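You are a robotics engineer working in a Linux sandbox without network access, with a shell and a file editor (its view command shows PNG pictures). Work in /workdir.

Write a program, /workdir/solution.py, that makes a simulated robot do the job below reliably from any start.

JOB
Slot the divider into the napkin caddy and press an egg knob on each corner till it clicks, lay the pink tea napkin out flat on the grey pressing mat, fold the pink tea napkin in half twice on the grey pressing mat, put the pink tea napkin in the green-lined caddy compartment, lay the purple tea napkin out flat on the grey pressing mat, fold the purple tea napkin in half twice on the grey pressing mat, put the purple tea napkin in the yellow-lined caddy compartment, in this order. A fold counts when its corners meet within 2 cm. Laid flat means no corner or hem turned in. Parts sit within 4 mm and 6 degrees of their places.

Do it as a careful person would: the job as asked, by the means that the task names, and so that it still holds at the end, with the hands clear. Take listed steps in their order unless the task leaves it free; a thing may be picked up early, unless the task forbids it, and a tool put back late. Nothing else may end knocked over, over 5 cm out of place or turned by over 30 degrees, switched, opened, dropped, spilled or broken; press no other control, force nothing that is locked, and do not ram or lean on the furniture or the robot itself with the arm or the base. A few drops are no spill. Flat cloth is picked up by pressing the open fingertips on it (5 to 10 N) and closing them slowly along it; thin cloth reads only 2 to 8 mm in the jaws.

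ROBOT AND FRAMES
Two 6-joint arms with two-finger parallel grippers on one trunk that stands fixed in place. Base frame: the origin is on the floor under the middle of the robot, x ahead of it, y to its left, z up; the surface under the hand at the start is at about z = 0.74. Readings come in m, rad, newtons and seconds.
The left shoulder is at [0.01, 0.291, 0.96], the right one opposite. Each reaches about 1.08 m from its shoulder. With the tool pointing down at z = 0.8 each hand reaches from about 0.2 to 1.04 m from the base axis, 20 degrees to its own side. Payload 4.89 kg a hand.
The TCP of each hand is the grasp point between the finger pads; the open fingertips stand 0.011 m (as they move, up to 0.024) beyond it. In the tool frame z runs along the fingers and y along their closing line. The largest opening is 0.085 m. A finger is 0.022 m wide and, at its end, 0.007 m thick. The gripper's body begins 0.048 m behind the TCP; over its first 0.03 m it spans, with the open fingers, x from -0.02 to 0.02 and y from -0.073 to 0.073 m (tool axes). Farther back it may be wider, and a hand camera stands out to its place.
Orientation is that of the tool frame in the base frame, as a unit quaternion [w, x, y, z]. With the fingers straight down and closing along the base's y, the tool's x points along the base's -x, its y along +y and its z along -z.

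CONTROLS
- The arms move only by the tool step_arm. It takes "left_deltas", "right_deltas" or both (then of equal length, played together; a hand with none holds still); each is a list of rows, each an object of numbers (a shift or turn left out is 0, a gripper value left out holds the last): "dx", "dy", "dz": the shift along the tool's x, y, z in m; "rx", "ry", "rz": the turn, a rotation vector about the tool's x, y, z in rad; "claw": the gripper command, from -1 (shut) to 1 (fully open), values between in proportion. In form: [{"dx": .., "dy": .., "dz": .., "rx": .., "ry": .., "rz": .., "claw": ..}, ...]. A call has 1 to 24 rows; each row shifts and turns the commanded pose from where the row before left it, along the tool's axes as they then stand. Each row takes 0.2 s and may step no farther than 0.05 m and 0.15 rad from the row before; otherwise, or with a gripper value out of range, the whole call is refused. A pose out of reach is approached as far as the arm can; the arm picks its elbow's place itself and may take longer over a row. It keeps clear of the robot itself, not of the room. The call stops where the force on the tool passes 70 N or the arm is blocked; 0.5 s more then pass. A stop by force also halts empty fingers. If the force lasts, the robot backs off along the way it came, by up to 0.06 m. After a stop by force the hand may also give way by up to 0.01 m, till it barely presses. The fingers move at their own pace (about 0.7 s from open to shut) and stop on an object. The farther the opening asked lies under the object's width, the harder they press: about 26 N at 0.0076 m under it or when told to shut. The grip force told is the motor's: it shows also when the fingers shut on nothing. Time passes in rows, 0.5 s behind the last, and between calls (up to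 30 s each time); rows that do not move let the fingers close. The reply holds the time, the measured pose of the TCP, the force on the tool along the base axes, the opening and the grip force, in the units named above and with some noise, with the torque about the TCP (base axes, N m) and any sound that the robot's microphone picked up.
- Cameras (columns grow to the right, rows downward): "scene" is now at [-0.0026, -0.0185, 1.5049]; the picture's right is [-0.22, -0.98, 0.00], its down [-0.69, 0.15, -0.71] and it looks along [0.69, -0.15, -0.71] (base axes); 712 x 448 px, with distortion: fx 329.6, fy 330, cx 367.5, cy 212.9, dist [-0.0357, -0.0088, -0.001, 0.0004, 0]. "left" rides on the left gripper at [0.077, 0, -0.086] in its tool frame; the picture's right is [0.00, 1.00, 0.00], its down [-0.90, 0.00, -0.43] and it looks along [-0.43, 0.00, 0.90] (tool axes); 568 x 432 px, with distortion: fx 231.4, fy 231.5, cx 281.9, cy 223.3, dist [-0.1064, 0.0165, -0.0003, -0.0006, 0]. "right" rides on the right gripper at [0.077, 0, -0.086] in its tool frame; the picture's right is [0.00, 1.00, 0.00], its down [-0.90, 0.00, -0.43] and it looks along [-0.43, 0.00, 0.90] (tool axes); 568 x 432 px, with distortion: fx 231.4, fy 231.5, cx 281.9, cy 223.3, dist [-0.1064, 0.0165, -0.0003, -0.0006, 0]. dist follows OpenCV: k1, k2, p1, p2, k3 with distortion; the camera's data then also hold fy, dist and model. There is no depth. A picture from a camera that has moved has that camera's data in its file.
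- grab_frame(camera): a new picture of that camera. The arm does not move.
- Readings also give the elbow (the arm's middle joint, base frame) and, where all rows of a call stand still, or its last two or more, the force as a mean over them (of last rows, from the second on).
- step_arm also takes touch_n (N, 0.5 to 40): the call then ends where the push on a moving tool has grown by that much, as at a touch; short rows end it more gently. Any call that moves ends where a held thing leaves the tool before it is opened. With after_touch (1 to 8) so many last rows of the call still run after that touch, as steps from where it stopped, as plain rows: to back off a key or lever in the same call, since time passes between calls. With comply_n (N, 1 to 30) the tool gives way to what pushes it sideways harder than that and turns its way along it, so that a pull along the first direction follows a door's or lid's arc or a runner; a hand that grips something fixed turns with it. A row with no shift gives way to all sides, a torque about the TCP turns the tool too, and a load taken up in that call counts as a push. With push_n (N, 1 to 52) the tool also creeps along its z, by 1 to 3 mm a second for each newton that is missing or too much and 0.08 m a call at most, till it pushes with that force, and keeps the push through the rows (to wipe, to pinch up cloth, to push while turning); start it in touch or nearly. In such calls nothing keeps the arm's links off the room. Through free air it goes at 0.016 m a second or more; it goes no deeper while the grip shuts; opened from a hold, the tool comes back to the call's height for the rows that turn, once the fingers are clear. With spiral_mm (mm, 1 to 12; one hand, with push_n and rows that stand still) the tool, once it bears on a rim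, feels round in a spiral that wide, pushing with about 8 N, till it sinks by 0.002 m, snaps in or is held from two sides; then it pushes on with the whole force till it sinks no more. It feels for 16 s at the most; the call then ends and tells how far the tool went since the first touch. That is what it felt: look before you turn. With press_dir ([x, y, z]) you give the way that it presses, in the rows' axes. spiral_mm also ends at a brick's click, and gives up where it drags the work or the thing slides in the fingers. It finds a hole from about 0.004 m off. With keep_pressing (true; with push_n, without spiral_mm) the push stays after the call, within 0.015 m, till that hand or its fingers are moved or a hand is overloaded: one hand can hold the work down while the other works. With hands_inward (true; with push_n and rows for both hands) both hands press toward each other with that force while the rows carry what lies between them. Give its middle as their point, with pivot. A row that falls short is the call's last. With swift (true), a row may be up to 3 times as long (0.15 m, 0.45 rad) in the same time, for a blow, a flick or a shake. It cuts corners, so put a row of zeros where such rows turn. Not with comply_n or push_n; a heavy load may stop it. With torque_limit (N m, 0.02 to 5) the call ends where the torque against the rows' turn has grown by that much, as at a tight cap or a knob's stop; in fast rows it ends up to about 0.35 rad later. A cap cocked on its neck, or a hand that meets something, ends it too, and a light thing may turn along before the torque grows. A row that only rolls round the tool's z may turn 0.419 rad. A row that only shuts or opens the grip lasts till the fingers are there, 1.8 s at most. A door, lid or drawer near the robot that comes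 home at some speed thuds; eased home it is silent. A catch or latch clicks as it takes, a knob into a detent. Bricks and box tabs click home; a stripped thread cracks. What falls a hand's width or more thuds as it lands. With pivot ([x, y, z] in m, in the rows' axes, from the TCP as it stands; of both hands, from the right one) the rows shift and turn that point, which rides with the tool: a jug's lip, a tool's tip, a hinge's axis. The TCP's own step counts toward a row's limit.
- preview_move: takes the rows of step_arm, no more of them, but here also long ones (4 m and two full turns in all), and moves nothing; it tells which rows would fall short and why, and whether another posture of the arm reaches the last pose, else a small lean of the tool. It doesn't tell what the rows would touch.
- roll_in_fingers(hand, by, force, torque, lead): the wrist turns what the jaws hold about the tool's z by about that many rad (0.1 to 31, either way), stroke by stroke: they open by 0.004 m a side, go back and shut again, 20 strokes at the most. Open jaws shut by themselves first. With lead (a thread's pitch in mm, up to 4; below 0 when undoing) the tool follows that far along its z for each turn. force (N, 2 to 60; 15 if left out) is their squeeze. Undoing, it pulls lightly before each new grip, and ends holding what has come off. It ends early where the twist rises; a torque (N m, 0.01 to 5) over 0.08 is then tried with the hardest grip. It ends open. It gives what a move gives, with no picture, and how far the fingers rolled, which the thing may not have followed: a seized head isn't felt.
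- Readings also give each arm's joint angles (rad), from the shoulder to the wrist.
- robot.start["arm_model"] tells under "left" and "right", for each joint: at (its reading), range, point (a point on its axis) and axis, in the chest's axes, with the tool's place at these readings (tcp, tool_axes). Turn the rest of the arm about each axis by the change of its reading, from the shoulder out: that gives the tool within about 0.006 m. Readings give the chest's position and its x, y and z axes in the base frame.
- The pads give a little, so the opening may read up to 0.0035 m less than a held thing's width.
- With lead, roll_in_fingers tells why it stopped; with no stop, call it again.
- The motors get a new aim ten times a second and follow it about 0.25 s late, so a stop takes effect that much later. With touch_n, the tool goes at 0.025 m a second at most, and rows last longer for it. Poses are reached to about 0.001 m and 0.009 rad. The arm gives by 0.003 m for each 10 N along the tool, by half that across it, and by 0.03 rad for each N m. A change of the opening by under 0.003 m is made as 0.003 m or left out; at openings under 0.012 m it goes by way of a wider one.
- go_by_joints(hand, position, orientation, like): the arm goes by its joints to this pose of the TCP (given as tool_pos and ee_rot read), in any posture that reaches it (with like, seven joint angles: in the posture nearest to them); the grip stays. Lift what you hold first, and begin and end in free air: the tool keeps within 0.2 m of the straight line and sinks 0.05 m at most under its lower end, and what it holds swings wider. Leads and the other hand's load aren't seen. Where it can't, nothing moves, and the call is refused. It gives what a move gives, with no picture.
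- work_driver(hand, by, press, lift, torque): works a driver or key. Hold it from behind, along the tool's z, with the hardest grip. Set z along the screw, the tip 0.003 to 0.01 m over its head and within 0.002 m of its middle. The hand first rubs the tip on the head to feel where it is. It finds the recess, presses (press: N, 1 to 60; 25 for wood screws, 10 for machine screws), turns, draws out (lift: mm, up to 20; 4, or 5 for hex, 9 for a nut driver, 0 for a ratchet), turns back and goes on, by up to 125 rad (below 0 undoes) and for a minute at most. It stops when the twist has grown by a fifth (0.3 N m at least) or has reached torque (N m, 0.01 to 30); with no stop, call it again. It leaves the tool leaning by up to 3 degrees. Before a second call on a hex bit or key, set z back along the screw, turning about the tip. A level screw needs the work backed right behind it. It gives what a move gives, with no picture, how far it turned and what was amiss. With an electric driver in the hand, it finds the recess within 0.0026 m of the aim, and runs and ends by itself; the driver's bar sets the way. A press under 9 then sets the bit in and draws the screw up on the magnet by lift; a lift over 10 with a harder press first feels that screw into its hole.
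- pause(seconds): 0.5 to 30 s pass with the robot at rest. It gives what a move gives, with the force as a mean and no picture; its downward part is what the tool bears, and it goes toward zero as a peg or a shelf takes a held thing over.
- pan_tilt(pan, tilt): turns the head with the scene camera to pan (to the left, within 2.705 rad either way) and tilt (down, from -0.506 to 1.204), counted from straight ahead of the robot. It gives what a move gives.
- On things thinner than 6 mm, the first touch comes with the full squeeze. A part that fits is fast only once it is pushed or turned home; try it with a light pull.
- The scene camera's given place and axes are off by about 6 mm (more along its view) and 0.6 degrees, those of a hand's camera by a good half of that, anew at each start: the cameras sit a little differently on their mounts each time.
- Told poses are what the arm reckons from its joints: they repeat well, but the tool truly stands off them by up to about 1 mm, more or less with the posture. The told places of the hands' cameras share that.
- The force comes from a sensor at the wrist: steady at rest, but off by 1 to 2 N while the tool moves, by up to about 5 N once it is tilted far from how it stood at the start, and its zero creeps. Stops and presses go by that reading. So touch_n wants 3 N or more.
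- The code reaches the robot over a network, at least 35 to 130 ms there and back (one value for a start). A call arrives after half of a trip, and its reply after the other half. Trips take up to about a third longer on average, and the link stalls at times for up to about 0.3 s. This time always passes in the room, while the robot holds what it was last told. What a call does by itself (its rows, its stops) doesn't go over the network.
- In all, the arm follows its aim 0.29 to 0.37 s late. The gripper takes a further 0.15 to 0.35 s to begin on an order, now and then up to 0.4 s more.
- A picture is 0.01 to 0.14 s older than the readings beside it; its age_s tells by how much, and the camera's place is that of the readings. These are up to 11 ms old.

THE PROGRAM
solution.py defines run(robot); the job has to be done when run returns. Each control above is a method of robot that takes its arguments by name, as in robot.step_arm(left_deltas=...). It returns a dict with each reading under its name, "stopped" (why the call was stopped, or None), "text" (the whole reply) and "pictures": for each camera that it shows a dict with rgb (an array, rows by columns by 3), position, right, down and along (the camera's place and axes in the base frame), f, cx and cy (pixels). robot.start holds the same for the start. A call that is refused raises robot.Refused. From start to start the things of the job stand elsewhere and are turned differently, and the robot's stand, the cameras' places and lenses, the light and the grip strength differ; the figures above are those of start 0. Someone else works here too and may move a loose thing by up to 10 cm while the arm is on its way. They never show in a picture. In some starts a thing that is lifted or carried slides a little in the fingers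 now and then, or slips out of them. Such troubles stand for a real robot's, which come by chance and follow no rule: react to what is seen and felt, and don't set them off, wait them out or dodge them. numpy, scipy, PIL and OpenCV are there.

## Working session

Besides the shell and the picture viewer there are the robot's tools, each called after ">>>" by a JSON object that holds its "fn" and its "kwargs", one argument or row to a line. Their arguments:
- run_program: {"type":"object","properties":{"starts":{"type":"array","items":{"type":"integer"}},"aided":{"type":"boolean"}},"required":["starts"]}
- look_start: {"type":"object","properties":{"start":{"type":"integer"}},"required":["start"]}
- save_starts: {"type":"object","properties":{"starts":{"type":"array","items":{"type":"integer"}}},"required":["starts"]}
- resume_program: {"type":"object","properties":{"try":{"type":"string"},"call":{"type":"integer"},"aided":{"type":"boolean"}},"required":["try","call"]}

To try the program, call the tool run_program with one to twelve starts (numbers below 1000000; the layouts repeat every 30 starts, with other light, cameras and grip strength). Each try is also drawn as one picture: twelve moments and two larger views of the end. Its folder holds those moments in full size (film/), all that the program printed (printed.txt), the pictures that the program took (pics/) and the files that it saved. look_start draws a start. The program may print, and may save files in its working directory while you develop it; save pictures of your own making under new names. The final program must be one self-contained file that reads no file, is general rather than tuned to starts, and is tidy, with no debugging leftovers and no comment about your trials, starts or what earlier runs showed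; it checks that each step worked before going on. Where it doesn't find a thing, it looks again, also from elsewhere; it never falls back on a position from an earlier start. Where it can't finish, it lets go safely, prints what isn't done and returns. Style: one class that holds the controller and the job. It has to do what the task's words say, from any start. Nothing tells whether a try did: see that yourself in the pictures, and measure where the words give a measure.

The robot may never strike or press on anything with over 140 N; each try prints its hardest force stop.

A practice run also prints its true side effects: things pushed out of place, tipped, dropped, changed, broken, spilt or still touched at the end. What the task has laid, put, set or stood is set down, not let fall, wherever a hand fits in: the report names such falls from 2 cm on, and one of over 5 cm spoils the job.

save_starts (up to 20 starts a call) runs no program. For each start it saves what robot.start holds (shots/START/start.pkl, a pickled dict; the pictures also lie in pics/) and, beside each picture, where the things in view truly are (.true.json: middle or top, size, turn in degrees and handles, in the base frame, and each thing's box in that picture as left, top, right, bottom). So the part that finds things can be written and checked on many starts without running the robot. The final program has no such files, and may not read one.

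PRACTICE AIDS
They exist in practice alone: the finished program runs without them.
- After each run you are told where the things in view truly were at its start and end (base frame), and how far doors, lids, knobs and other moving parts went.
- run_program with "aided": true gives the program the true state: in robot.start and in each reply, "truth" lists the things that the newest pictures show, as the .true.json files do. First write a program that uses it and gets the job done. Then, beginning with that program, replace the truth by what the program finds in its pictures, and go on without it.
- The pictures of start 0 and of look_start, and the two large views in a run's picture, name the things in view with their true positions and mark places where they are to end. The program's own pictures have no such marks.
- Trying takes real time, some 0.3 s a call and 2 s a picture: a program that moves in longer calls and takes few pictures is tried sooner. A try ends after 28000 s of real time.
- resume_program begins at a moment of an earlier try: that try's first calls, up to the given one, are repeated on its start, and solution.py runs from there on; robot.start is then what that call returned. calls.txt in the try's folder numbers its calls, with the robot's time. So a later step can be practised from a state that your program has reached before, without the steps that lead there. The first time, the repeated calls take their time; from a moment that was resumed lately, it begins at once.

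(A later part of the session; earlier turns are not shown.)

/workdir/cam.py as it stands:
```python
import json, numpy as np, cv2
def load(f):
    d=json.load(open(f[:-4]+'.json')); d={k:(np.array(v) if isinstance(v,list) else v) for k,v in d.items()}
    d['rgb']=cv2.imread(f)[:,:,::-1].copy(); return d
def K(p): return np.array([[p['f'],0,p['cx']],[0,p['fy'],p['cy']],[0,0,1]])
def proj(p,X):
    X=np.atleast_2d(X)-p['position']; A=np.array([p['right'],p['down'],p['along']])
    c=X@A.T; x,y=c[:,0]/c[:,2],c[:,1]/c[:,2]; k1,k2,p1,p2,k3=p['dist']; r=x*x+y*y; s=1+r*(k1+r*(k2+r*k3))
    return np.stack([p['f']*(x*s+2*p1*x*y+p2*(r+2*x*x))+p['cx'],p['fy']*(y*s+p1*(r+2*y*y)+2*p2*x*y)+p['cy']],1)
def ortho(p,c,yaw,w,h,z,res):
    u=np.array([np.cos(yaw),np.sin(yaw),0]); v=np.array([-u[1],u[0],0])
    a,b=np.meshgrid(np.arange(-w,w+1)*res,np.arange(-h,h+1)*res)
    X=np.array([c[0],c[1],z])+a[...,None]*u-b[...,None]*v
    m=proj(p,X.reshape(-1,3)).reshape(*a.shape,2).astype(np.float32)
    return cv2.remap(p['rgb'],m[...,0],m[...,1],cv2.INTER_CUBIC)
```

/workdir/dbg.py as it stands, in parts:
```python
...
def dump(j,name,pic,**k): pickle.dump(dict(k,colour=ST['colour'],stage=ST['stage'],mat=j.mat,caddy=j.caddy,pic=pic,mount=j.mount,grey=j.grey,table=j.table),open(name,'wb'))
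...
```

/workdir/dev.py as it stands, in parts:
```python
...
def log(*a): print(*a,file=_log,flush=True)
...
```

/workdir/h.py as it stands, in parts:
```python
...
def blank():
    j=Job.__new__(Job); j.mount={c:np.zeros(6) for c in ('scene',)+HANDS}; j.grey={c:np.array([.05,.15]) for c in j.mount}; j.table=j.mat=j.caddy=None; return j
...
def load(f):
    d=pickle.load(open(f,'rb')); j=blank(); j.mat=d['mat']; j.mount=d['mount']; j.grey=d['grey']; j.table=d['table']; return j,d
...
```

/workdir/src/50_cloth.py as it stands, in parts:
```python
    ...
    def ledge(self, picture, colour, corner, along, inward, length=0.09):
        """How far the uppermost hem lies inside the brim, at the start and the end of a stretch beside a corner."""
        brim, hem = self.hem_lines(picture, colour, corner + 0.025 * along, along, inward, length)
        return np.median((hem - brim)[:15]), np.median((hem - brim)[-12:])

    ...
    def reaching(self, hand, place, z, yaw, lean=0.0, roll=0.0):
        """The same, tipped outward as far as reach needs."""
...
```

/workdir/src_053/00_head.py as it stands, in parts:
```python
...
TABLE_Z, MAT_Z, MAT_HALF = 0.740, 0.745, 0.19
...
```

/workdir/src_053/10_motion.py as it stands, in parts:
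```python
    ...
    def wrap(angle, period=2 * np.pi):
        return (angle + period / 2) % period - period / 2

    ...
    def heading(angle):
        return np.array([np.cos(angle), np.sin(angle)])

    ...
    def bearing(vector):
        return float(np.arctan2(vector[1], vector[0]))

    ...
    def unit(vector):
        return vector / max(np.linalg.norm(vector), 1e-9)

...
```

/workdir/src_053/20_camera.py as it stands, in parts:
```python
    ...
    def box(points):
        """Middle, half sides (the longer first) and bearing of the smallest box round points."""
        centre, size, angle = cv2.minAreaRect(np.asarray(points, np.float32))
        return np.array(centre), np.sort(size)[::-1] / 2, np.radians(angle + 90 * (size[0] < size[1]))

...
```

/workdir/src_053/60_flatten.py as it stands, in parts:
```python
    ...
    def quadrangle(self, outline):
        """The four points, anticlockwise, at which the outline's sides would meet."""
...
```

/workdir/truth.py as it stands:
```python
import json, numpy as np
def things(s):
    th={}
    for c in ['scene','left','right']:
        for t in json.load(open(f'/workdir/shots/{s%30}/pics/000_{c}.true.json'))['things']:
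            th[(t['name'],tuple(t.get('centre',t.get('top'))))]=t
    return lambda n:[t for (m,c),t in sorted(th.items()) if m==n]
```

```bash
cd /workdir && python3 mont.py tmp/m.png 5 0.6 runs/056_start71/p0[3-6]*.png runs/056_start71/d07.png; cat src/60_flatten.py
```

```text
    # ----------------------------------------------------------- flattening

    @staticmethod
    def spread(outline):
        """The outline's area as a share of the whole napkin's."""
        return cv2.contourArea(outline.astype(np.float32)) / NAPKIN ** 2

    def quadrangle(self, outline):
        """The four points, anticlockwise, at which the outline's sides would meet."""
        centre, half, bearing = self.box(outline)
        boxed = self.placed(np.array([*centre, bearing]), half * SQUARE[::-1])
        corners = []
        for index, corner in enumerate(boxed):
            lines = []
            for neighbour, other in (boxed[[index - 1, index - 3]], boxed[[index - 3, index - 1]]):
                along, inward = ((outline - corner) @ self.unit(point - corner) for point in (neighbour, other))
                side = outline[(along > 0.035) & (along < 0.11) & (inward < 0.05)]
                if len(side) < 20:
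                    return boxed
                line = cv2.fitLine(side.astype(np.float32), cv2.DIST_L1, 0, 1e-4, 1e-3)[:, 0]
                lines.append(np.append(self.across(line[:2]), self.across(line[:2]) @ line[2:]))
            corners.append(np.linalg.lstsq(np.array(lines)[:, :2], np.array(lines)[:, 2], rcond=None)[0])
        return np.array(corners)

    def flaws(self, outline):
        """Where the brim of a spread napkin falls short of its square, as (depth, point, normal), the worst first."""
        corners, flaws, worst = self.quadrangle(outline), [], []
        ways = [self.unit(corners[k + 1] - corners[k] + corners[k - 2] - corners[k - 1]) for k in (0, 1)]
        for axes in (np.array(ways), np.array(ways[::-1])):
            along, aside = np.linalg.solve(axes.T, outline.T)
            stations = np.linspace(*np.percentile(aside, [12, 88]) + [0.014, -0.014], 24)
            threads = [along[np.abs(aside - station) < 0.003] for station in stations]
            ends = np.array([(-thread.min(), thread.max()) for thread in threads])
            short = np.percentile(ends, 75, axis=0) - ends + 0.003 * np.array([-1, 1]) * axes[0, 0]
            for station, end, index in zip(stations, ends, short.argmax(axis=1)):
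                sign = 2 * index - 1
                flaws.append((NAPKIN - end.sum(), [sign * end[index], station] @ axes, sign * axes[0]))
        for corner in corners:
            diagonal = self.unit(corner - corners.mean(axis=0))
            depth = np.min((corner - outline) @ diagonal)
            (worst if depth > 0.012 else flaws).append((depth, corner - depth * diagonal, diagonal))
        for flaw in sorted(flaws, key=lambda flaw: -flaw[0]):
            if flaw[0] > 0.007 and all(np.linalg.norm(flaw[1] - other[1]) > 0.045 for other in worst):
                worst.append(flaw)
        return sorted(worst, key=lambda flaw: -flaw[0])

    def comb(self, depth, point, normal):
        """Pin the cloth with one finger and wipe outward with the other, which turns a hem or corner out."""
        depth = min(depth, 0.028)
        stroke = Stroke(LEAST_OPENING, 2 * depth + 0.028, -depth - 0.026, -0.0005, 7.0)
        grips = self.lone_grip(point, normal, stroke)
        if grips:
            self.work_jaws(grips, stroke)

    def hem_runs(self, outline):
        """Fairly straight stretches of the outline as (worth, start, end, whole). A whole hem is long and has
        square corners; else those at a square corner or at the tail, which hung lowest, are the best."""
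        kept, runs = self.vertices(outline), []
        for skip in (1, 2, 3):
            for ends in zip(kept, np.roll(kept, -skip)):
                start, end = outline[list(ends)]
                length, normal = np.linalg.norm(end - start), -self.across(self.unit(end - start))
                if not 0.085 < length < 0.32:
                    continue
                offsets = (np.roll(outline, -ends[0], axis=0)[:(ends[1] - ends[0]) % len(outline)] - start) @ normal
                hollow, bulge = -np.percentile(offsets, 20), offsets.max()
                squares = sum(abs(self.inner_angle(outline, index) - np.pi / 2) < 0.4 for index in ends)
                at_tail = min(start[0], end[0]) < outline[:, 0].min() + 0.025
                crooked = 2 * max(hollow, 0) + bulge
                likely = squares == 2 or (squares and self.spread(outline) > 0.4)
                if likely and length > 0.24 and hollow < 0.014 and bulge < 0.01 + 0.011 * squares:
                    just_held = normal[0] > 0.8
                    runs.append((0.0 if just_held else 0.3 + length + 0.05 * squares - crooked, start, end, True))
                elif bulge < 0.012 and (normal[0] < -0.4 or at_tail):
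                    worth = min(length, 0.17) + 0.05 * at_tail - 0.08 * normal[0] + 0.03 * squares - crooked
                    runs.append((worth, start, end, False))
        return runs

    def hem_plans(self, outline, stroke, flaws=()):
        """Two-handed ways to lay the napkin anew, the most promising first, as (grips, stroke, track). A plough takes
        all that lies at the brim, a pinch farther in only the uppermost layer. Flaws are ironed out best by trailing."""
        plans, depth = [], 0.04 * (stroke.anchor is None)
        flawed = self.unit(sum((flaw[0] * flaw[2] for flaw in flaws), np.zeros(2)))
        for worth, start, end, whole in self.hem_runs(outline):
            along = self.unit(end - start)
            normal, inset = -self.across(along), np.clip((np.linalg.norm(end - start) - 0.09) / 3, 0.013, 0.022)
            first, second = (self.brim(outline, point, normal) - depth * normal
                             for point in (start + inset * along, end - inset * along))
            for points, facing, cost in (((second, first), 0.0, 0.0), ((first, second), np.pi, 0.04 * whole)):
                turn = self.wrap(facing - self.bearing(normal))
                length, ahead = (NAPKIN - 0.02, 0.105) if whole else (0.39, 0.14)
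                track = partial(self.drag_track, turn=turn, length=length, x=self.mat[0] + ahead, y=self.mat[1])
                if abs(turn) < 1.85:
                    plans.append((worth - cost - 0.01 * max(turn, 0) - 0.035 * flawed @ normal, points, normal, track))
        for _, points, normal, track in sorted(plans, key=lambda plan: -plan[0]):
            grips = self.pair_grips(points, normal, stroke, track)
            if grips:
                yield grips, stroke, track

    def lone_plans(self, point, normal, stroke):
        """The way to lay the napkin with one hand that takes it at a point, if one can."""
        grips = self.lone_grip(point, normal, stroke)
        for hand in grips or ():
            y = self.mat[1] + np.clip(SIDE[hand] * 0.1 - self.mat[1], -0.06, 0.06)
            yield grips, stroke, partial(self.drag_track, turn=0.0, length=0.39, x=self.mat[0] + 0.19, y=y)

    def tip_plans(self, outline, laid):
        """One-handed ways, beside the outline's tips: the tail first if it was laid, else the farthest out."""
        def worth(index):
            stands_out = np.linalg.norm(outline[index] - outline.mean(axis=0))
            return -outline[index, 0] if laid else stands_out - 0.03 * self.inner_angle(outline, index)

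        for index in sorted(self.vertices(outline), key=worth, reverse=True):
            for way in (1, -1):
                behind, point, ahead = np.take(outline, index + 35 * way + np.array([-15, 0, 15]), axis=0, mode="wrap")
                normal = -self.across(self.unit(ahead - behind))
                yield from self.lone_plans(self.brim(outline, point, normal), normal, HEAP_PLOUGH)

    def heap_plans(self, outline):
        """One-handed ways that need no room at the brim: a pinch well inside the outline."""
        contour = outline.astype(np.float32)
        spots = np.linspace(outline.mean(axis=0), outline[::40], 4, endpoint=False).reshape(-1, 2)
        for spot in sorted(spots, key=lambda spot: -cv2.pointPolygonTest(contour, spot.tolist(), True)):
            yield from self.lone_plans(spot, None, PINCH)

    def lay_plans(self, outline, stalls, flaws):
        """All ways to lay the napkin anew, the best first; they change with the number of lays that gained nothing."""
        centre = outline.mean(axis=0)
        if self.floor(centre) == LINING_Z:
            return self.heap_plans(outline)
        laid = self.on_mat(centre)
        stroke = (HEM_PLOUGH, HEM_PLOUGH, PINCH, HEM_PLOUGH, None)[stalls] if laid else None
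        return chain(self.hem_plans(outline, stroke, flaws) if stroke else (),
                     self.tip_plans(outline, laid), self.heap_plans(outline))

    def flatten(self, colour, near=None):
        """Lay the napkin out again and again, each time by the best hem that shows, and comb out what stays
        turned in; returns its flat outline. One that was handled before is near a known place and may be doubled."""
        best, stalls = (0.0, 0) if near is None else (1.0, 1)
        missed, combed, combings = [], 0, 0
        for _ in range(32):
            outline = self.see_napkin(colour, near)
            near, spread, flaws = outline.mean(axis=0), self.spread(outline), []
            if spread > 0.88 and self.on_mat(outline):
                flaws = self.flaws(outline)
                allowed = 0.007 if not combed else 0.010 if combings < 6 else 0.012
                if spread > 0.95 and all(flaw[0] < allowed for flaw in flaws):
                    return outline
                deep = [flaw[0] for flaw in flaws if flaw[0] > 0.012]
                if combed < 3 and spread > 0.94 and len(deep) < 4 and max(deep, default=0) < 0.045:
                    for flaw in flaws[:4]:
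                        self.comb(*flaw)
                    combed, combings = combed + 1, combings + 1
                    continue
            if not missed:
                stalls = 0 if spread > min(best + 0.05, 0.85) else min(stalls + 1, 4)
            self.park()
            for grips, stroke, track in self.lay_plans(outline, stalls, flaws):
                place = np.mean([grip[0] for grip in grips.values()], axis=0)
                if sum(np.linalg.norm(place - other) < 0.025 for other in missed) < 2:
                    break
            else:
                break
            if self.drag(grips, stroke, track):
                near, missed, combed = self.mat[:2], [], 0
                best = max(best, spread) if len(grips) > 1 else 0.0
            else:
                missed.append(place)
        raise self.Stuck(f"the {colour} napkin does not lie flat")
```

View /workdir/tmp/m.png

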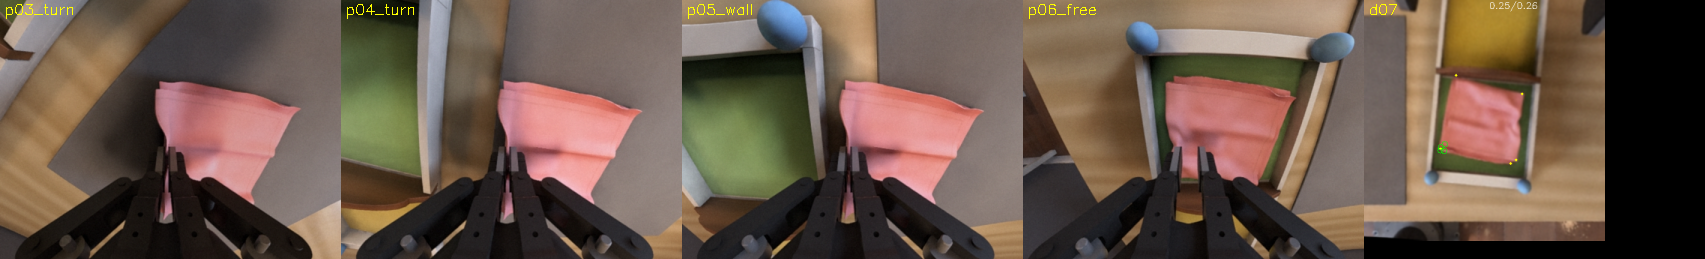

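```bash
cd /workdir && cat > t37.py <<'E'
import glob,pickle,sys,re,numpy as np,cv2
r=lambda X:' '.join('%3d'%x for x in np.round(1000*np.asarray(X)))
def seqs(run):
  for d in sorted(glob.glob('runs/%s_start*'%run)):
    cur=None; flat=None
    for l in open(d+'/log.txt'):
        w=l.split()
        if not w: continue
        if w[0]=='SEE':
            P=pickle.load(open(d+'/d%02d.pkl'%int(w[1]),'rb')); P['n']=int(w[1])
            if w[3]=='flat': flat=P
            elif cur is not None: cur.setdefault(w[3],P)
        if w[0]=='STEP' and w[1]=='fold_first':
            if cur: yield cur
            cur=dict(d=d,flat=flat,lines=[])
        if cur is not None and w[0]!='.': cur['lines'].append(l)
    if cur: yield cur
def ident(c):
    F=np.array(c['flat']['nap']['own_corners']); o=np.argsort(F[:,0]); U=o[:2][np.argsort(-F[o[:2],1])]; L=o[2:][np.argsort(-F[o[2:],1])]
    return [U[0],L[0],L[1],U[1]]
def C(c,k): return np.array(c[k]['nap']['own_corners'])[ident(c)]
if __name__=='__main__':
  R=[]
  for c in seqs(sys.argv[1]):
    s='%s #%2d'%(c['d'][-2:],c['flat']['n'])
    for k in ('fold1','square'):
        if k in c and c[k]['nap']: X=C(c,k); s+=' |%s %s'%(k[0],r([*(X[0]-X[1])[:2],*(X[3]-X[2])[:2]]))
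    s+=' N%d'%sum(l.startswith('NUDGE') for l in c['lines'])
    for l in c['lines']:
        if l.startswith('HEM'): a,b,u=map(int,l.split()[-3:]); s+=' mid%2d'%(u-b)
        if l.startswith('STEP fold_second'): s+=' '+re.sub(r"[{}' ]|0\.0|tilt|0(?=\.)",'',l[l.index('{'):].strip())
        if l.startswith('SNAP') and ' pinch ' in l: s+=' '+'/'.join(re.findall(r'\(([-\d.]+),',l))
    if 'fold2' in c and c['fold2']['nap']:
        X=C(c,'fold2'); X-=X.mean(0); b=cv2.minAreaRect(c['fold2']['outline'].astype(np.float32)); e=np.linalg.norm(X[:,None,:2]-X[:,:2],axis=2).max()
        s+=' | x %s y %s =%d box %s'%(r(X[:,0]),r(X[:,1]),1000*e,r(sorted(b[1])))
        if e<.035: R.append(np.r_[X[:,0],X[:,1]])
    print(s)
  print(r(np.mean(R,0)),'\n',r(np.std(R,0)))
E
python3 t37.py 054
```

```text
66 # 6 |f  53  30  -4  31 |s  12  14  11  28 N2 mid10 2.9/3.2 w:58,re:0,:.2 | x  -6  10  -9   7 y   1 -13  11   2 =30 box 159 165
66 #31 |f  -2   1  14   4 |s   7   0  11   4 N1 mid 9 2.9/1.9 w:44,re:1,:.45 | x   1  -4  -2   7 y   2   4  -7   1 =12 box 161 164
67 # 5 |f   9  13  10  10 |s  10  12   7   7 N3 mid12 7.6/2.0 w:44,re:1,:.45 | x  23 -25 -34  35 y -39  45  45 -51 =118 box 181 224
67 #30 |f   9 -13  21 -10 |s  11  -5  10  -1 N1 mid11 3.6/3.2 w:58,re:0,:.45 | x   1   1  -2  -1 y  18 -12  -7   1 =30 box 151 165
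67 #59 N0
69 # 5 |f  11 -14  28  -8 |s  10  -5   8   2 N1 mid11 2.7/2.4 w:44,re:1,:.2 | x   2   0  -1   0 y   2  -9   3   4 =12 box 157 160
69 #32 |f  12  -6  12  -4 |s  12  -6  12  -4 N0 mid11 3.1/2.7 w:44,re:1,:.45 | x   4  -2  -4   3 y  -4 -14   8  11 =25 box 161 177
70 # 5 |f   5 -11   0  -3 N3
70 #18 |f   0  -6  -2  -4 |s -20 -13  11  -7 N3 mid19 2.7/2.0 w:44,re:1,:.45 | x  26 -42  -3  20 y -95 107  81 -93 =213 box 172 257
70 #41 |f  -4   3   1   3 |s  -6  -3   7   1 N4 mid 6 3.2/7.6 w:58,re:1,:.45 | x  13 -25  -3  13 y -15  20  -3  -2 =51 box 159 175
70 #74 |f   8  13   8   6 N1
71 # 6 |f   8  -3   9 -13 |s   9   1   7  -8 N1 mid11 3.7/3.2 w:58,re:1,:.45 | x  -1   0  -2   4 y   5  -3  -2   2 =8 box 157 161
71 #34 |f  14   8  14   5 |s  10   3  11   1 N1 mid12 8.5/2.3 w:44,re:0,:.2 | x  12 -24 -23  37 y -30  41  26 -37 =99 box 174 190
71 #53 |f  -6 -19   8 -10 |s   9  -4   6   2 N2 mid 7 3.2/2.8 w:44,re:0,:.45 | x  -1  -4  -2   8 y  16  -9  -4  -3 =25 box 153 163
72 #10 |f   0 -14  23 -13 |s  10  -4  11   2 N2 mid11 3.2/2.7 w:58,re:1,:.45 | x   4  -5  -4   7 y   2  -1  -4   2 =12 box 158 159
72 #39 |f  10  -2  -2  -1 |s   8  -3   6   0 N2 mid 7 8.0/2.1 w:44,re:0,:.2 | x  39 -41 -23  27 y -92  59 108 -75 =209 box 183 257
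72 #59 |f  -8 -14  23 -13 |s  11  -5   8  -3 N1 mid 8 3.2/2.3 w:58,re:0,:.2 | x   2  -5  -2   5 y  -2   1   1   1 =10 box 155 156
74 # 8 |f  -2 -13  12 -17 |s   5  -3   6  -9 N1 mid10 3.1/2.8 w:44,re:0,:.45 | x  -4  -7   8   4 y   3  -1   2  -3 =15 box 157 157
74 #36 |f  13   1  15   2 |s  13   1  15   2 N0 mid15 3.7/2.5 w:58,re:0,:.45 | x  -1  -2   0   4 y   2 -12  -5  15 =27 box 159 163
75 # 6 |f  11  -5  12  -7 |s  10  -2   7  -1 N1 mid11 7.6/2.3 w:44,re:0,:.45 | x  24 -15 -25  17 y -28  16  35 -24 =79 box 175 194
75 #27 |f  24  21  -2  20 |s  10   8   9   6 N1 mid12 2.7/2.3 w:58,re:0,:.2 | x  -6  -1   3   6 y   7   1  -8  -1 =17 box 158 158
75 #52 |f  13  -7  14  -7 |s  10  -5  12  -1 N1 mid10 2.7/2.3 w:58,re:0,:.45 | x   0  -6   1   5 y   4  -5  -3   5 =14 box 155 160
76 # 8 |f  11  -3  -8   4 |s   7  -6  -1   3 N5 mid 6 3.3/2.3 w:58,re:0,:.45 | x   2  -4  -2   6 y   2  -4   0   1 =11 box 156 157
76 #40 |f   7  -6  13  -5 |s   8  -2  11  -2 N1 mid11 2.6/2.3 w:44,re:0,:.45 | x   8  -4  -5   3 y   0  -3   1   3 =13 box 160 161
77 # 6 |f  25  14  13  16 |s  11   3   8   5 N1 mid10 2.8/2.8 w:58,re:0,:.2 | x  -8  -5   5  10 y   7   3  -8  -2 =20 box 157 161
77 #31 |f   6   3  21   3 |s   5   1  11   3 N1 mid12 3.2/2.8 w:58,re:0,:.45 | x  -2   0  -3   4 y  -2  -4  -5  12 =18 box 154 158
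79 # 6 |f  14  -9  12 -14 |s   9   0   4  -4 N1 mid17 3.3/2.4 w:58,re:0,:.45 | x   1   1  -2   2 y   2 -20  -5  22 =42 box 159 161
79 #31 |f  13  10  10   5 |s   8   5   8   2 N1 mid11 3.3/2.4 w:58,re:1,:.45 | x   0   4  -7   3 y   1  -1  -5   4 =13 box 156 158
81 # 5 |f   3 -14  10 -10 |s   7  -9   8  -5 N2 mid 7 2.4/2.4 w:44,re:1,:.45 | x   8 -10  -2   5 y   6   5  -5  -6 =18 box 161 162
81 #36 |f   0 -21  18 -13 |s   7  -5  10  -5 N2 mid 8 2.9/1.9 w:58,re:0,:.45 | x   6  -6  -5   4 y   7  -2  -4  -1 =15 box 152 154
  0  -3  -2   5   4  -4  -2   2 
   4   4   4   2   5   6   5   5
```

```bash
cd /workdir && cat t34.py | head -30; cat h.py; for s in 79 74 67 71 66; do echo $s $(grep -E "^(PEEK [0-9]+ fold2|SEE [0-9]+ [a-z]+ fold2)" runs/054_start$s/log.txt | awk '{print $1,$2}' | tr '\n' ' '); done
```

```text
from h import *
T=[]
for f in sys.argv[2:]:
    s,n=f.split('/'); j,d=load('runs/%s_start%s/%s.pkl'%(sys.argv[1],s,n)); im=cv2.resize(d['pic']['rgb'],None,fx=1.5,fy=1.5,interpolation=cv2.INTER_CUBIC)
    for k,c in enumerate(d['nap']['own_corners']):
        u=j.project(d['pic'],np.array(c))*1.5; cv2.circle(im,tuple(u.round().astype(int).tolist()),3,(0,255,0),1)
    im=np.ascontiguousarray(im[20:420,226:626]); cv2.putText(im,f,(4,14),0,.5,(255,255,0),1); T.append(im)
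sheet(T,4)
# offline harness: real source + saved pictures
import sys,pickle,numpy as np,cv2,glob,os,json
from cam import load as _load
from truth import things
np.set_printoptions(precision=4, suppress=True, linewidth=170)
log=truth=draw=lambda *a,**k:0
exec(''.join(open(f).read() for f in sorted(glob.glob('/workdir/src/*.py'))))
def blank():
    j=Job.__new__(Job); j.mount={c:np.zeros(6) for c in ('scene',)+HANDS}; j.grey={c:np.array([.05,.15]) for c in j.mount}; j.table=j.mat=j.caddy=None; return j
def pic(f,jaws=.085):
    p=_load(f); p['name']=f[:-4].split('_')[-1]
    if p['name']!='scene':
        a=np.arctan2(.43,.9); A=np.array([[0,1,0],[-np.cos(a),0,-np.sin(a)],[-np.sin(a),0,np.cos(a)]])
        R=Rotation.from_matrix(np.array([p['right'],p['down'],p['along']]).T@A); p.update(jaws=jaws,tool=(p['position']-R.apply(HAND_CAMERA),R))
    return p
def files(run): return [f for f in sorted(glob.glob(run+'/pics/*.png'),key=lambda f:int(os.path.basename(f).split('_')[0])) if '/000_' not in f]
def surveyed(run):
    c=run+'/survey.pkl'; j=blank()
    if os.path.exists(c): j.__dict__.update(pickle.load(open(c,'rb'))); return j
    P=[pic(f) for f in files(run)[:7]]; j.mat=j.spot_mat(P[0]); j.table=j.spot_table(P[0]); j.calibrate(P); j.table=j.spot_table(P[0])
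    pickle.dump(j.__dict__,open(c,'wb')); return j
def load(f):
    d=pickle.load(open(f,'rb')); j=blank(); j.mat=d['mat']; j.mount=d['mount']; j.grey=d['grey']; j.table=d['table']; return j,d
def ortho(j,p,c,half,z,cell):
    v=j.overhead(p,c,half,z,cell); return v,np.ascontiguousarray(np.clip(v['rgb'],0,255).astype(np.uint8))
def px(v,p): return tuple(np.round((np.array(p[:2])-v['xy'][0,0])/v['cell']).astype(int).tolist())
def up(im,text=''):
    im=np.ascontiguousarray(im.transpose(1,0,2)[::-1,::-1]); cv2.putText(im,text,(4,14),0,0.45,(255,255,0),1); return im
def sheet(T,c,out='tmp/m.png'):
    T=T+[T[0]*0]*(-len(T)%c); cv2.imwrite(out,np.vstack([np.hstack(T[i:i+c]) for i in range(0,len(T),c)])[...,::-1])
79 PEEK 13 SEE 18 PEEK 19 SEE 20 PEEK 38 SEE 44 PEEK 45 SEE 46
74 PEEK 15 SEE 20 PEEK 21 SEE 22 PEEK 41 SEE 46 PEEK 47 SEE 48
67 PEEK 16 SEE 22 PEEK 37 SEE 42 PEEK 43 PEEK 44 SEE 45
71 PEEK 13 SEE 19 PEEK 20 PEEK 21 SEE 22 PEEK 41 SEE 46 PEEK 62 SEE 67 PEEK 68 SEE 69
66 PEEK 15 SEE 20 PEEK 21 SEE 22 PEEK 38 SEE 44 PEEK 45 SEE 46
```

```bash
cd /workdir && python3 t34.py 054 79/c19 74/c47 67/c43 71/c68 66/c21 79/c45 74/c21 71/c20
```

```text
(no output)
```

View /workdir/tmp/m.png

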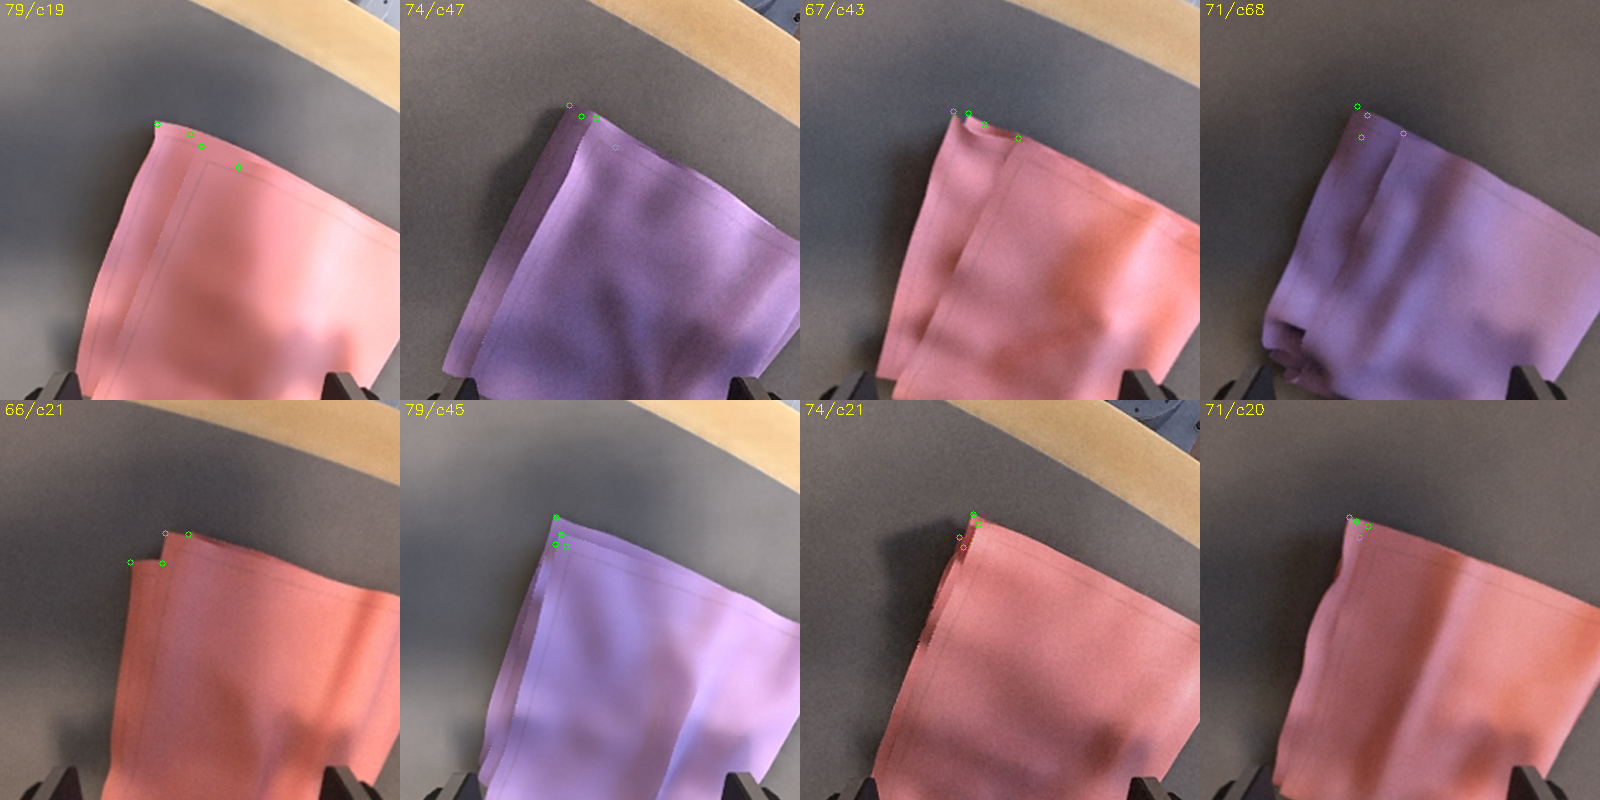

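```bash
cd /workdir && cat > t38.py <<'E'
from h import *
import re
r=lambda X:' '.join('%3d'%x for x in np.round(np.nan_to_num(1000*np.asarray(X),nan=999)))
rows=[]
for run in sys.argv[1:]:
  for d in sorted(glob.glob('runs/%s_start*'%run)):
    L=[l.split() for l in open(d+'/log.txt') if l.strip() and l.split()[0] in('SEE','PEEK','STEP')]
    for a,b in zip(L,L[1:]):
        if a[0]=='SEE' and b[0]=='PEEK' and a[3] in('fold2','stow'):
            j,D=load(d+'/d%02d.pkl'%int(a[1])); j.caddy=D['caddy']; P=pickle.load(open(d+'/c%02d.pkl'%int(b[1]),'rb')); o=D['outline']
            if not P['nap']: continue
            T=np.array(P['nap']['own_corners']); e=np.linalg.norm(T[:,None,:2]-T[:,:2],axis=2).max(); e3=np.linalg.norm(T[:,None]-T,axis=2).max()
            Q=j.quadrangle(o); i=int(np.argmin(np.linalg.norm(Q-P['place'],axis=1))); c=Q[i]; ways=np.array([j.unit(Q[i-s]-c) for s in (1,3)])
            size=[np.linalg.norm(Q[i-s]-c) for s in (1,3)]
            g=np.array([j.ledge(P['pic'],D['colour'],c,al,n,.1) for n,al in (ways,ways[::-1])])
            diag=j.unit(ways.sum(0)); notch=np.min((o-c)@diag)
            rows.append((a[3],e,'%s/%s c%s %s =%3d/%3d | gaps %s ends %s notch %s size %s box %s'%(run,d[-2:],b[1],a[3],1000*e,1000*e3,r(g[:,0]),r(g[:,1]),r([notch]),r(size),r(2*j.box(o)[1]))))
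for x in sorted(rows):
    if x[0]=='fold2': print(x[2])
pickle.dump(rows,open('tmp/rows.pkl','wb'))
E
python3 t38.py 053 054
```

```text
054/71 c20 fold2 =  8/ 16 | gaps  11   3 ends  13   1 notch   4 size 158 158 box 161 157
053/78 c14 fold2 =  8/ 17 | gaps   4   5 ends   4   2 notch   3 size 162 157 box 162 159
053/78 c57 fold2 =  9/ 20 | gaps   0   2 ends   6   1 notch   1 size 147 156 box 157 156
053/80 c35 fold2 =  9/ 11 | gaps   3   4 ends   2   3 notch   2 size 158 156 box 160 160
054/72 c72 fold2 = 10/ 12 | gaps  -1   3 ends   0   1 notch   4 size 155 153 box 156 155
053/73 c16 fold2 = 10/ 12 | gaps   3   9 ends   2  11 notch   3 size 158 160 box 160 159
054/76 c29 fold2 = 11/ 11 | gaps   7   4 ends   7   1 notch   1 size 154 148 box 157 156
053/80 c14 fold2 = 11/ 12 | gaps   5   3 ends   1   0 notch   4 size 157 157 box 160 157
053/90 c16 fold2 = 11/ 21 | gaps   4   4 ends   5   5 notch   6 size 160 157 box 160 157
054/66 c45 fold2 = 12/ 13 | gaps  11   6 ends   8   5 notch   5 size 167 165 box 164 161
054/72 c26 fold2 = 12/ 16 | gaps   5   4 ends   8   0 notch   5 size 157 161 box 159 158
054/69 c19 fold2 = 12/ 14 | gaps   9   3 ends  10   0 notch   2 size 155 150 box 160 157
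054/76 c53 fold2 = 13/ 15 | gaps   5   9 ends   8   3 notch   2 size 159 161 box 161 160
053/88 c40 fold2 = 13/ 21 | gaps   2   5 ends   1   7 notch   4 size 159 155 box 165 158
054/79 c45 fold2 = 13/ 13 | gaps   8   6 ends  13   0 notch   3 size 151 157 box 158 156
053/68 c15 fold2 = 13/ 13 | gaps   1   7 ends   4   4 notch   3 size 153 164 box 166 155
054/75 c65 fold2 = 14/ 15 | gaps  27   4 ends  23   1 notch   0 size 148 157 box 160 155
054/74 c21 fold2 = 15/ 16 | gaps   7   0 ends   5   0 notch   6 size 157 155 box 157 157
054/81 c51 fold2 = 15/ 20 | gaps   9   8 ends  11   4 notch   4 size 154 149 box 154 152
053/61 c42 fold2 = 17/ 23 | gaps   5  13 ends   6   8 notch   7 size 140 170 box 165 149
054/75 c40 fold2 = 17/ 18 | gaps  13   3 ends  12  -1 notch  11 size 157 160 box 158 158
053/63 c34 fold2 = 17/ 17 | gaps   9  -1 ends   5  -1 notch   6 size 161 146 box 159 152
054/81 c21 fold2 = 18/ 21 | gaps  10  12 ends   8   7 notch   6 size 163 165 box 162 161
054/77 c44 fold2 = 18/ 20 | gaps   3   0 ends   6   0 notch   4 size 160 151 box 158 154
054/77 c19 fold2 = 20/ 22 | gaps  14   0 ends  10   1 notch  10 size 164 152 box 161 157
053/68 c50 fold2 = 20/ 21 | gaps   8   2 ends   6   4 notch   2 size 156 158 box 161 159
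053/64 c15 fold2 = 21/ 23 | gaps  15   1 ends  12   1 notch   5 size 156 152 box 160 155
053/90 c45 fold2 = 25/ 25 | gaps  11   8 ends   1   9 notch  12 size 165 181 box 173 162
054/71 c68 fold2 = 25/ 25 | gaps  19   1 ends  25   1 notch   6 size 162 147 box 163 153
054/69 c44 fold2 = 25/ 25 | gaps   8   5 ends  10   2 notch   2 size 177 160 box 177 161
054/74 c47 fold2 = 27/ 27 | gaps   6   2 ends   6   1 notch   2 size 162 152 box 163 159
053/63 c17 fold2 = 29/ 30 | gaps  16  10 ends   8   5 notch  14 size 160 157 box 158 158
054/67 c43 fold2 = 30/ 30 | gaps  31   4 ends  22   4 notch   8 size 166 159 box 165 151
054/66 c21 fold2 = 30/ 30 | gaps  11   3 ends   9   1 notch  15 size 166 160 box 165 159
053/88 c64 fold2 = 31/ 31 | gaps   3   1 ends   2  -1 notch   6 size 168 164 box 175 165
053/65 c34 fold2 = 31/ 33 | gaps   6   0 ends   3   0 notch  10 size 158 158 box 161 158
053/73 c57 fold2 = 35/ 35 | gaps  12  11 ends   6  11 notch  16 size 171 166 box 169 162
053/61 c62 fold2 = 36/ 36 | gaps  13  20 ends   7  10 notch  21 size 170 177 box 170 164
053/65 c12 fold2 = 39/ 42 | gaps  -1  25 ends   1  13 notch  17 size 165 178 box 173 164
054/79 c19 fold2 = 42/ 42 | gaps  22   5 ends  20   1 notch   7 size 162 155 box 161 159
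053/62 c55 fold2 = 46/ 46 | gaps  22  17 ends  21  10 notch  25 size 178 177 box 173 172
054/70 c61 fold2 = 51/ 51 | gaps  18  29 ends  33  15 notch  32 size 158 178 box 175 159
```

```bash
cd /workdir && cat > t39.py <<'E'
from t37 import *
for run in sys.argv[1:]:
  for c in seqs(run):
    if 'fold2' not in c or not c['fold2']['nap']: continue
    X=C(c,'fold2'); e=np.linalg.norm(X[:,None,:2]-X[:,:2],axis=2).max()
    if e>.035: continue
    print('%s/%s #%2d'%(run,c['d'][-2:],c['flat']['n']),' | '.join(r(C(c,k)[:,2]-.745) for k in ('flat','fold1','square','fold2') if k in c),'=%d/%d'%(1000*e,1000*np.linalg.norm(X[:,None]-X,axis=2).max()))
E
python3 t39.py 053 054
```

```text
053/61 #26  10   3  11   8 |  12   1   1   6 |  15   1   1   8 |  17   7   1   1 =17/23
053/63 # 9  12   8   2   9 |  13   6   2  12 |  13   7   2  11 |  13   5   1   0 =29/30
053/63 #26   3  10   1  12 |   4   2   3  17 |   6   2   7  13 |   4   2   1   0 =17/17
053/64 # 7   1   1  18   3 |   2   7   1   7 |   2   7   1   9 |   8  16  11   1 =21/23
053/65 #24   2  13   1   2 |   5   3   7   7 |   9   3   7   7 |  11   6   1   1 =31/33
053/68 # 5   1  13  12   5 |   2   1   1   8 |   4   1   1   7 |   5   3   2   1 =13/13
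053/68 #42   1  15   4   1 |   2   1   1   2 |   3   1   1   2 |   7   6   4   1 =20/21
053/73 # 6   1   1  10   1 |   5  11   3   7 |   4  11   3   8 |   1   2   3  10 =10/12
053/78 # 6   2   1   1   6 |  11   7   6   2 |   4   8   4   7 |  16  17   8   1 =8/17
053/78 #49  11   1   1  10 |  12   8   3  10 |  12   9   3  10 |  19  14  11   1 =9/20
053/80 # 6   1   1   7   1 |   2   5   1   4 |   5   5   1   5 |  12   7   4   1 =11/12
053/80 #25   1   9  13   6 |   4   1   1   8 |   6   1   1   6 |   8   2   3   1 =9/11
053/88 #24   1   1   0   1 |   3   5  13  15 |   4   5  14   4 |   6   1  20  20 =13/21
053/88 #48   4  11  12  13 |   4   1   1  15 |   8   1   1  18 |   4   1   2   1 =31/31
053/90 # 8   9   5  13   9 |  12  11   2  11 |  13   9   1  12 |   0   1   6  19 =11/21
053/90 #29   1  10   9   1 |   4   1   1   5 |   3   1   1   4 |   1   5   1   7 =25/25
054/66 # 6   1  12   8  12 |   1   1   5  17 |   2   1   4  14 |   5   1   2   1 =30/30
054/66 #31   1  11  12   1 |   5   1   2   6 |   6   1   1   6 |   8   4   7   1 =12/13
054/67 #30   3   6   8  10 |   7  10   6  11 |   7   3   6  14 |   9  13   5   1 =30/30
054/69 # 5   2  13  13   6 |   5   1   1   7 |   5   1   1  10 |  14   7  12   1 =12/14
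054/69 #32   2  10   2   3 |   7   2   8   4 |   7   2   8   4 |   6   1   2   1 =25/25
054/71 # 6   1   1   1   1 |   2  10  14   7 |   2  10  13   7 |   8  16   1   1 =8/16
054/71 #53   5  13   2   1 |   9   1   7   1 |   6   1   7   4 |   7   1   2   1 =25/25
054/72 #10   9   1   1   7 |  12   9  16  12 |   7   9  13  12 |  14  12   1   1 =12/16
054/72 #59   7   6   3   1 |  10   2   9   1 |  12   1   7   4 |  12   4   2   0 =10/12
054/74 # 8   1  10  11   1 |   4   1   1   3 |   5   1   1   6 |   6   3   8   1 =15/16
054/74 #36   1  13  10   6 |   5   1   3   7 |   5   1   3   7 |   8   1   2   1 =27/27
054/75 #27   1   1   1  11 |   1   8   4  19 |   3   7   6  14 |   9   3   2   1 =17/18
054/75 #52   1   6  15   1 |   4   1   1   9 |   5   1   1   6 |   8   4   4   1 =14/15
054/76 # 8   2  12  11   1 |   5   1   1   3 |   5   1   1   2 |   8   5   4   1 =11/11
054/76 #40   1   1   7   5 |   4  11   1   6 |   3  12   1   5 |  10  11   2   1 =13/15
054/77 # 6   1  13   9   3 |   1   1   1   5 |   7   1   1   7 |  11   3   5   1 =20/22
054/77 #31   3   1   3   1 |   7   9   4   3 |   8   8   5   2 |  14  13   1   1 =18/20
054/79 #31   2   7  11   1 |   3   1   1   2 |   5   1   1   2 |   8   2   2   1 =13/13
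054/81 # 5   4  13  10   3 |   9   1   1   5 |   8   1   1   6 |  14   2   9   5 =18/21
054/81 #36   8   1   1   5 |  10   4  10   7 |  10   4   9   9 |  14   6   1   1 =15/20
```

```bash
cd /workdir && cat truth.py | head; cat > t40.py <<'E'
from h import *
j=blank()
for s in range(30):
    T=things(s); g=lambda n:[t for t in T if t['name']==n][0]
    try: m=g('grey pressing mat'); Y=g('yellow-lined caddy compartment'); G=g('green-lined caddy compartment')
    except Exception as e: print(s,'?',{t['name'] for t in T}); continue
    P=lambda t:np.array(t.get('top') or t.get('centre'))[:2]
    mat=P(m); j.table=np.array([[mat[0]-.22,0],[mat[0]+.445,0]]); yaw=j.wrap(j.bearing(P(Y)-P(G)),np.pi); e=j.heading(yaw-np.pi/2); out=[]
    for c in (P(G),P(Y)):
        out.append([np.round(j.reaching('right',c+w*e,MAT_Z+z,yaw)[4:],2).tolist() for w,z in ((-.13,.02),(.05,.02))])
    if np.abs(out).max()>0 or P(G)[0]>P(Y)[0]: print(s,mat,round(yaw,2),P(G),P(Y),out)
E
python3 t40.py
```

```text
import json, numpy as np
def things(s):
    th={}
    for c in ['scene','left','right']:
        for t in json.load(open(f'/workdir/shots/{s%30}/pics/000_{c}.true.json'))['things']:
            th[(t['name'],tuple(t.get('centre',t.get('top'))))]=t
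    return lambda n:[t for (m,c),t in sorted(th.items()) if m==n]Traceback (most recent call last):
  File "/workdir/t40.py", line 5, in <module>
    try: m=g('grey pressing mat'); Y=g('yellow-lined caddy compartment'); G=g('green-lined caddy compartment')
           ~^^^^^^^^^^^^^^^^^^^^^
  File "/workdir/t40.py", line 4, in <lambda>
    T=things(s); g=lambda n:[t for t in T if t['name']==n][0]
                                        ^
TypeError: 'function' object is not iterable

During handling of the above exception, another exception occurred:

Traceback (most recent call last):
  File "/workdir/t40.py", line 6, in <module>
    except Exception as e: print(s,'?',{t['name'] for t in T}); continue
                                                           ^
TypeError: 'function' object is not iterable
```

```bash
cd /workdir && sed -i "s/g=lambda n:\[t for t in T if t\['name'\]==n\]\[0\]/g=lambda n:T(n)[0]/; s/print(s,'?',{t\['name'\] for t in T})/print(s,'?')/" t40.py && python3 t40.py
```

```text
0 [ 0.703 -0.308] 0.38 [ 0.892 -0.652] [ 0.713 -0.723] [[[0.0, 0.0], [0.0, 0.0]], [[0.0, 0.0], [0.0, 0.0]]]
1 [ 0.553 -0.058] 0.22 [ 0.828 -0.389] [ 0.641 -0.431] [[[0.0, 0.0], [0.0, 0.0]], [[0.0, 0.0], [0.0, 0.0]]]
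7 [ 0.653 -0.058] 0.23 [ 0.798 -0.385] [ 0.611 -0.429] [[[0.0, 0.0], [0.0, 0.0]], [[0.0, 0.0], [0.0, 0.0]]]
8 [ 0.753 -0.008] 0.04 [ 0.941 -0.397] [ 0.749 -0.405] [[[0.0, 0.0], [0.0, 0.0]], [[0.0, 0.0], [0.0, 0.0]]]
13 [ 0.753 -0.158] 0.16 [ 0.8  -0.48] [ 0.989 -0.45 ] [[[0.0, 0.0], [0.0, 0.0]], [[0.0, 0.0], [0.11, -0.05]]]
16 [ 0.603 -0.158] -0.14 [ 0.73  -0.549] [ 0.54  -0.522] [[[0.0, 0.0], [0.0, 0.0]], [[0.0, 0.0], [0.0, 0.0]]]
18 [ 0.553 -0.158] -0.22 [ 0.695 -0.51 ] [ 0.507 -0.468] [[[0.0, 0.0], [0.0, 0.0]], [[0.0, 0.0], [0.0, 0.0]]]
19 [ 0.653 -0.008] 0.03 [ 0.862 -0.375] [ 0.67  -0.381] [[[0.0, 0.0], [0.0, 0.0]], [[0.0, 0.0], [0.0, 0.0]]]
22 [ 0.653 -0.108] 0.25 [ 0.808 -0.472] [ 0.622 -0.519] [[[0.0, 0.0], [0.0, 0.0]], [[0.0, 0.0], [0.0, 0.0]]]
24 [ 0.653 -0.158] 0.04 [ 0.862 -0.55 ] [ 0.67  -0.558] [[[0.0, 0.0], [0.0, 0.0]], [[0.0, 0.0], [0.0, 0.0]]]
25 [ 0.603 -0.158] 0.03 [ 0.744 -0.552] [ 0.552 -0.558] [[[0.0, 0.0], [0.0, 0.0]], [[0.0, 0.0], [0.0, 0.0]]]
27 [0.653 0.042] 0.06 [ 0.853 -0.294] [ 0.661 -0.306] [[[0.0, 0.0], [0.0, 0.0]], [[0.0, 0.0], [0.0, 0.0]]]
```

```bash
cd /workdir && for s in 66 70 76; do echo == $s; grep -v '^  \.' runs/054_start$s/log.txt | awk '/STEP fold_first/{f=1} f{print} /STEP square_up/{f=0}' | grep -E "^(PEEK|LEDGE|NUDGE|STEP sq)" | sed -E 's/^(LEDGE \[[^]]*\]).*/\1/' | tr '\n' ' ' | sed 's/PEEK/\nPEEK/g; s/LEDGE //g; s/square PAIRS//g; s/, /,/g' | cut -c1-170 | head -18; done
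```

```text
== 66

PEEK 9  [[-4,31,12],[-53,-30,0]] [38,24] [2,19] [1,21] [14,9] NUDGE 2 [[-32,-16],[10,-14]] 
PEEK 11  [[10,22,11],[16,15,1]] [12,11] [7,10] [0,1] [-1,-1] NUDGE 2 [[-5,1],[1,1]] 
PEEK 13  [[11,28,10],[12,14,1]] [11,11] [6,10] [0,1] [0,0] STEP square_up True t=502/803 {} 
PEEK 34  [[-2,1,4],[14,4,4]] [1,6] [12,8] [0,0] [2,1] NUDGE 2 [[15,-2],[-5,-2]] 
PEEK 36  [[7,0,5],[11,4,5]] [9,8] [9,9] [1,1] [1,1] STEP square_up True t=777/1313 {'step': 0.0012,'w': 0.05} 
== 70

PEEK 8  [[5,-11,13],[0,-3,2]] [2,0] [4,-3] [4,1] [1,0] NUDGE 2 [[7,3],[5,3]] 
PEEK 10  [[12,-9,13],[1,-2,4]] [8,0] [5,-1] [1,0] [0,0] NUDGE 1 [[10,0]] 
PEEK 12  [[12,-11,13],[1,-2,4]] [9,5] [29,30] [2,0] [1,0] NUDGE 2 [[-1,1],[-23,2]] 
PEEK 14  [[10,-9,13],[14,-7,0]] [25,27] [26,25] [1,0] [2,1] STEP square_up False t=474/693 {} 
PEEK 21  [[0,-6,10],[-2,-4,9]] [22,23] [1,-3] [1,0] [0,0] NUDGE 2 [[-15,1],[8,1]] 
PEEK 23  [[-11,-10,5],[4,-5,7]] [18,20] [2,0] [2,0] [1,0] NUDGE 2 [[-11,1],[6,1]] 
PEEK 25  [[17,13,0],[7,-6,5]] [15,19] [2,0] [2,0] [0,0] NUDGE 2 [[-8,2],[6,2]] 
PEEK 27  [[20,13,0],[11,-7,4]] [14,17] [4,0] [2,0] [0,0] STEP square_up True t=667/1018 {} 
PEEK 44  [[-4,3,0],[1,3,0]] [-1,0] [1,-1] [0,0] [3,4] NUDGE 2 [[10,-2],[7,-2]] 
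PEEK 46  [[-3,-2,2],[7,0,1]] [4,1] [7,1] [0,0] [1,2] NUDGE 1 [[9,0]] 
PEEK 48  [[-3,-1,1],[7,3,0]] [14,12] [8,5] [0,0] [2,2] NUDGE 2 [[-7,-3],[0,-3]] 
PEEK 50  [[-5,-2,0],[8,-1,1]] [-1,-1] [8,1] [1,1] [0,1] NUDGE 1 [[10,0]] 
PEEK 52  [[-6,-3,0],[7,1,0]] [10,10] [8,5] [1,1] [0,1] STEP square_up True t=1056/1631 {'w': 0.044,'re': 1,'tilt': 0.45} 
PEEK 77  [[8,6,4],[-8,-13,5]] [6,3] [9,7] [0,1] [3,2] NUDGE 1 [[4,0]] 
PEEK 79  [[8,6,4],[-9,-13,5]] [6,9] [9,9] [0,0] [3,2] STEP square_up True t=1486/2318 {'step': 0.003,'w': 0.05} 
== 76

PEEK 11  [[11,-3,4],[-8,4,2]] [12,5] [-1,3] [0,0] [1,0] NUDGE 2 [[-4,-1],[10,-1]] 
PEEK 13  [[8,-5,4],[-2,2,2]] [9,5] [0,4] [2,1] [0,0] NUDGE 2 [[-1,2],[9,2]] 
PEEK 15  [[7,-5,4],[-2,4,1]] [9,5] [0,4] [1,1] [1,1] NUDGE 2 [[-1,0],[8,0]] 
PEEK 17  [[7,-5,4],[-1,3,1]] [8,6] [1,4] [1,0] [0,0] NUDGE 1 [[5,0]] 
PEEK 19  [[7,-6,4],[-1,3,1]] [10,7] [1,5] [2,0] [1,1] NUDGE 1 [[3,0]] 
PEEK 21  [[7,-6,4],[-1,3,1]] [9,7] [3,5] [2,1] [0,0] STEP square_up True t=747/1053 {} 
PEEK 43  [[-7,6,7],[13,-5,5]] [6,10] [9,9] [4,3] [-1,0] NUDGE 2 [[2,5],[-1,5]] 
PEEK 45  [[-8,2,9],[11,-2,4]] [7,11] [8,9] [0,1] [0,0] STEP square_up True t=1051/1570 {'step': 0.003,'w': 0.04} 
```

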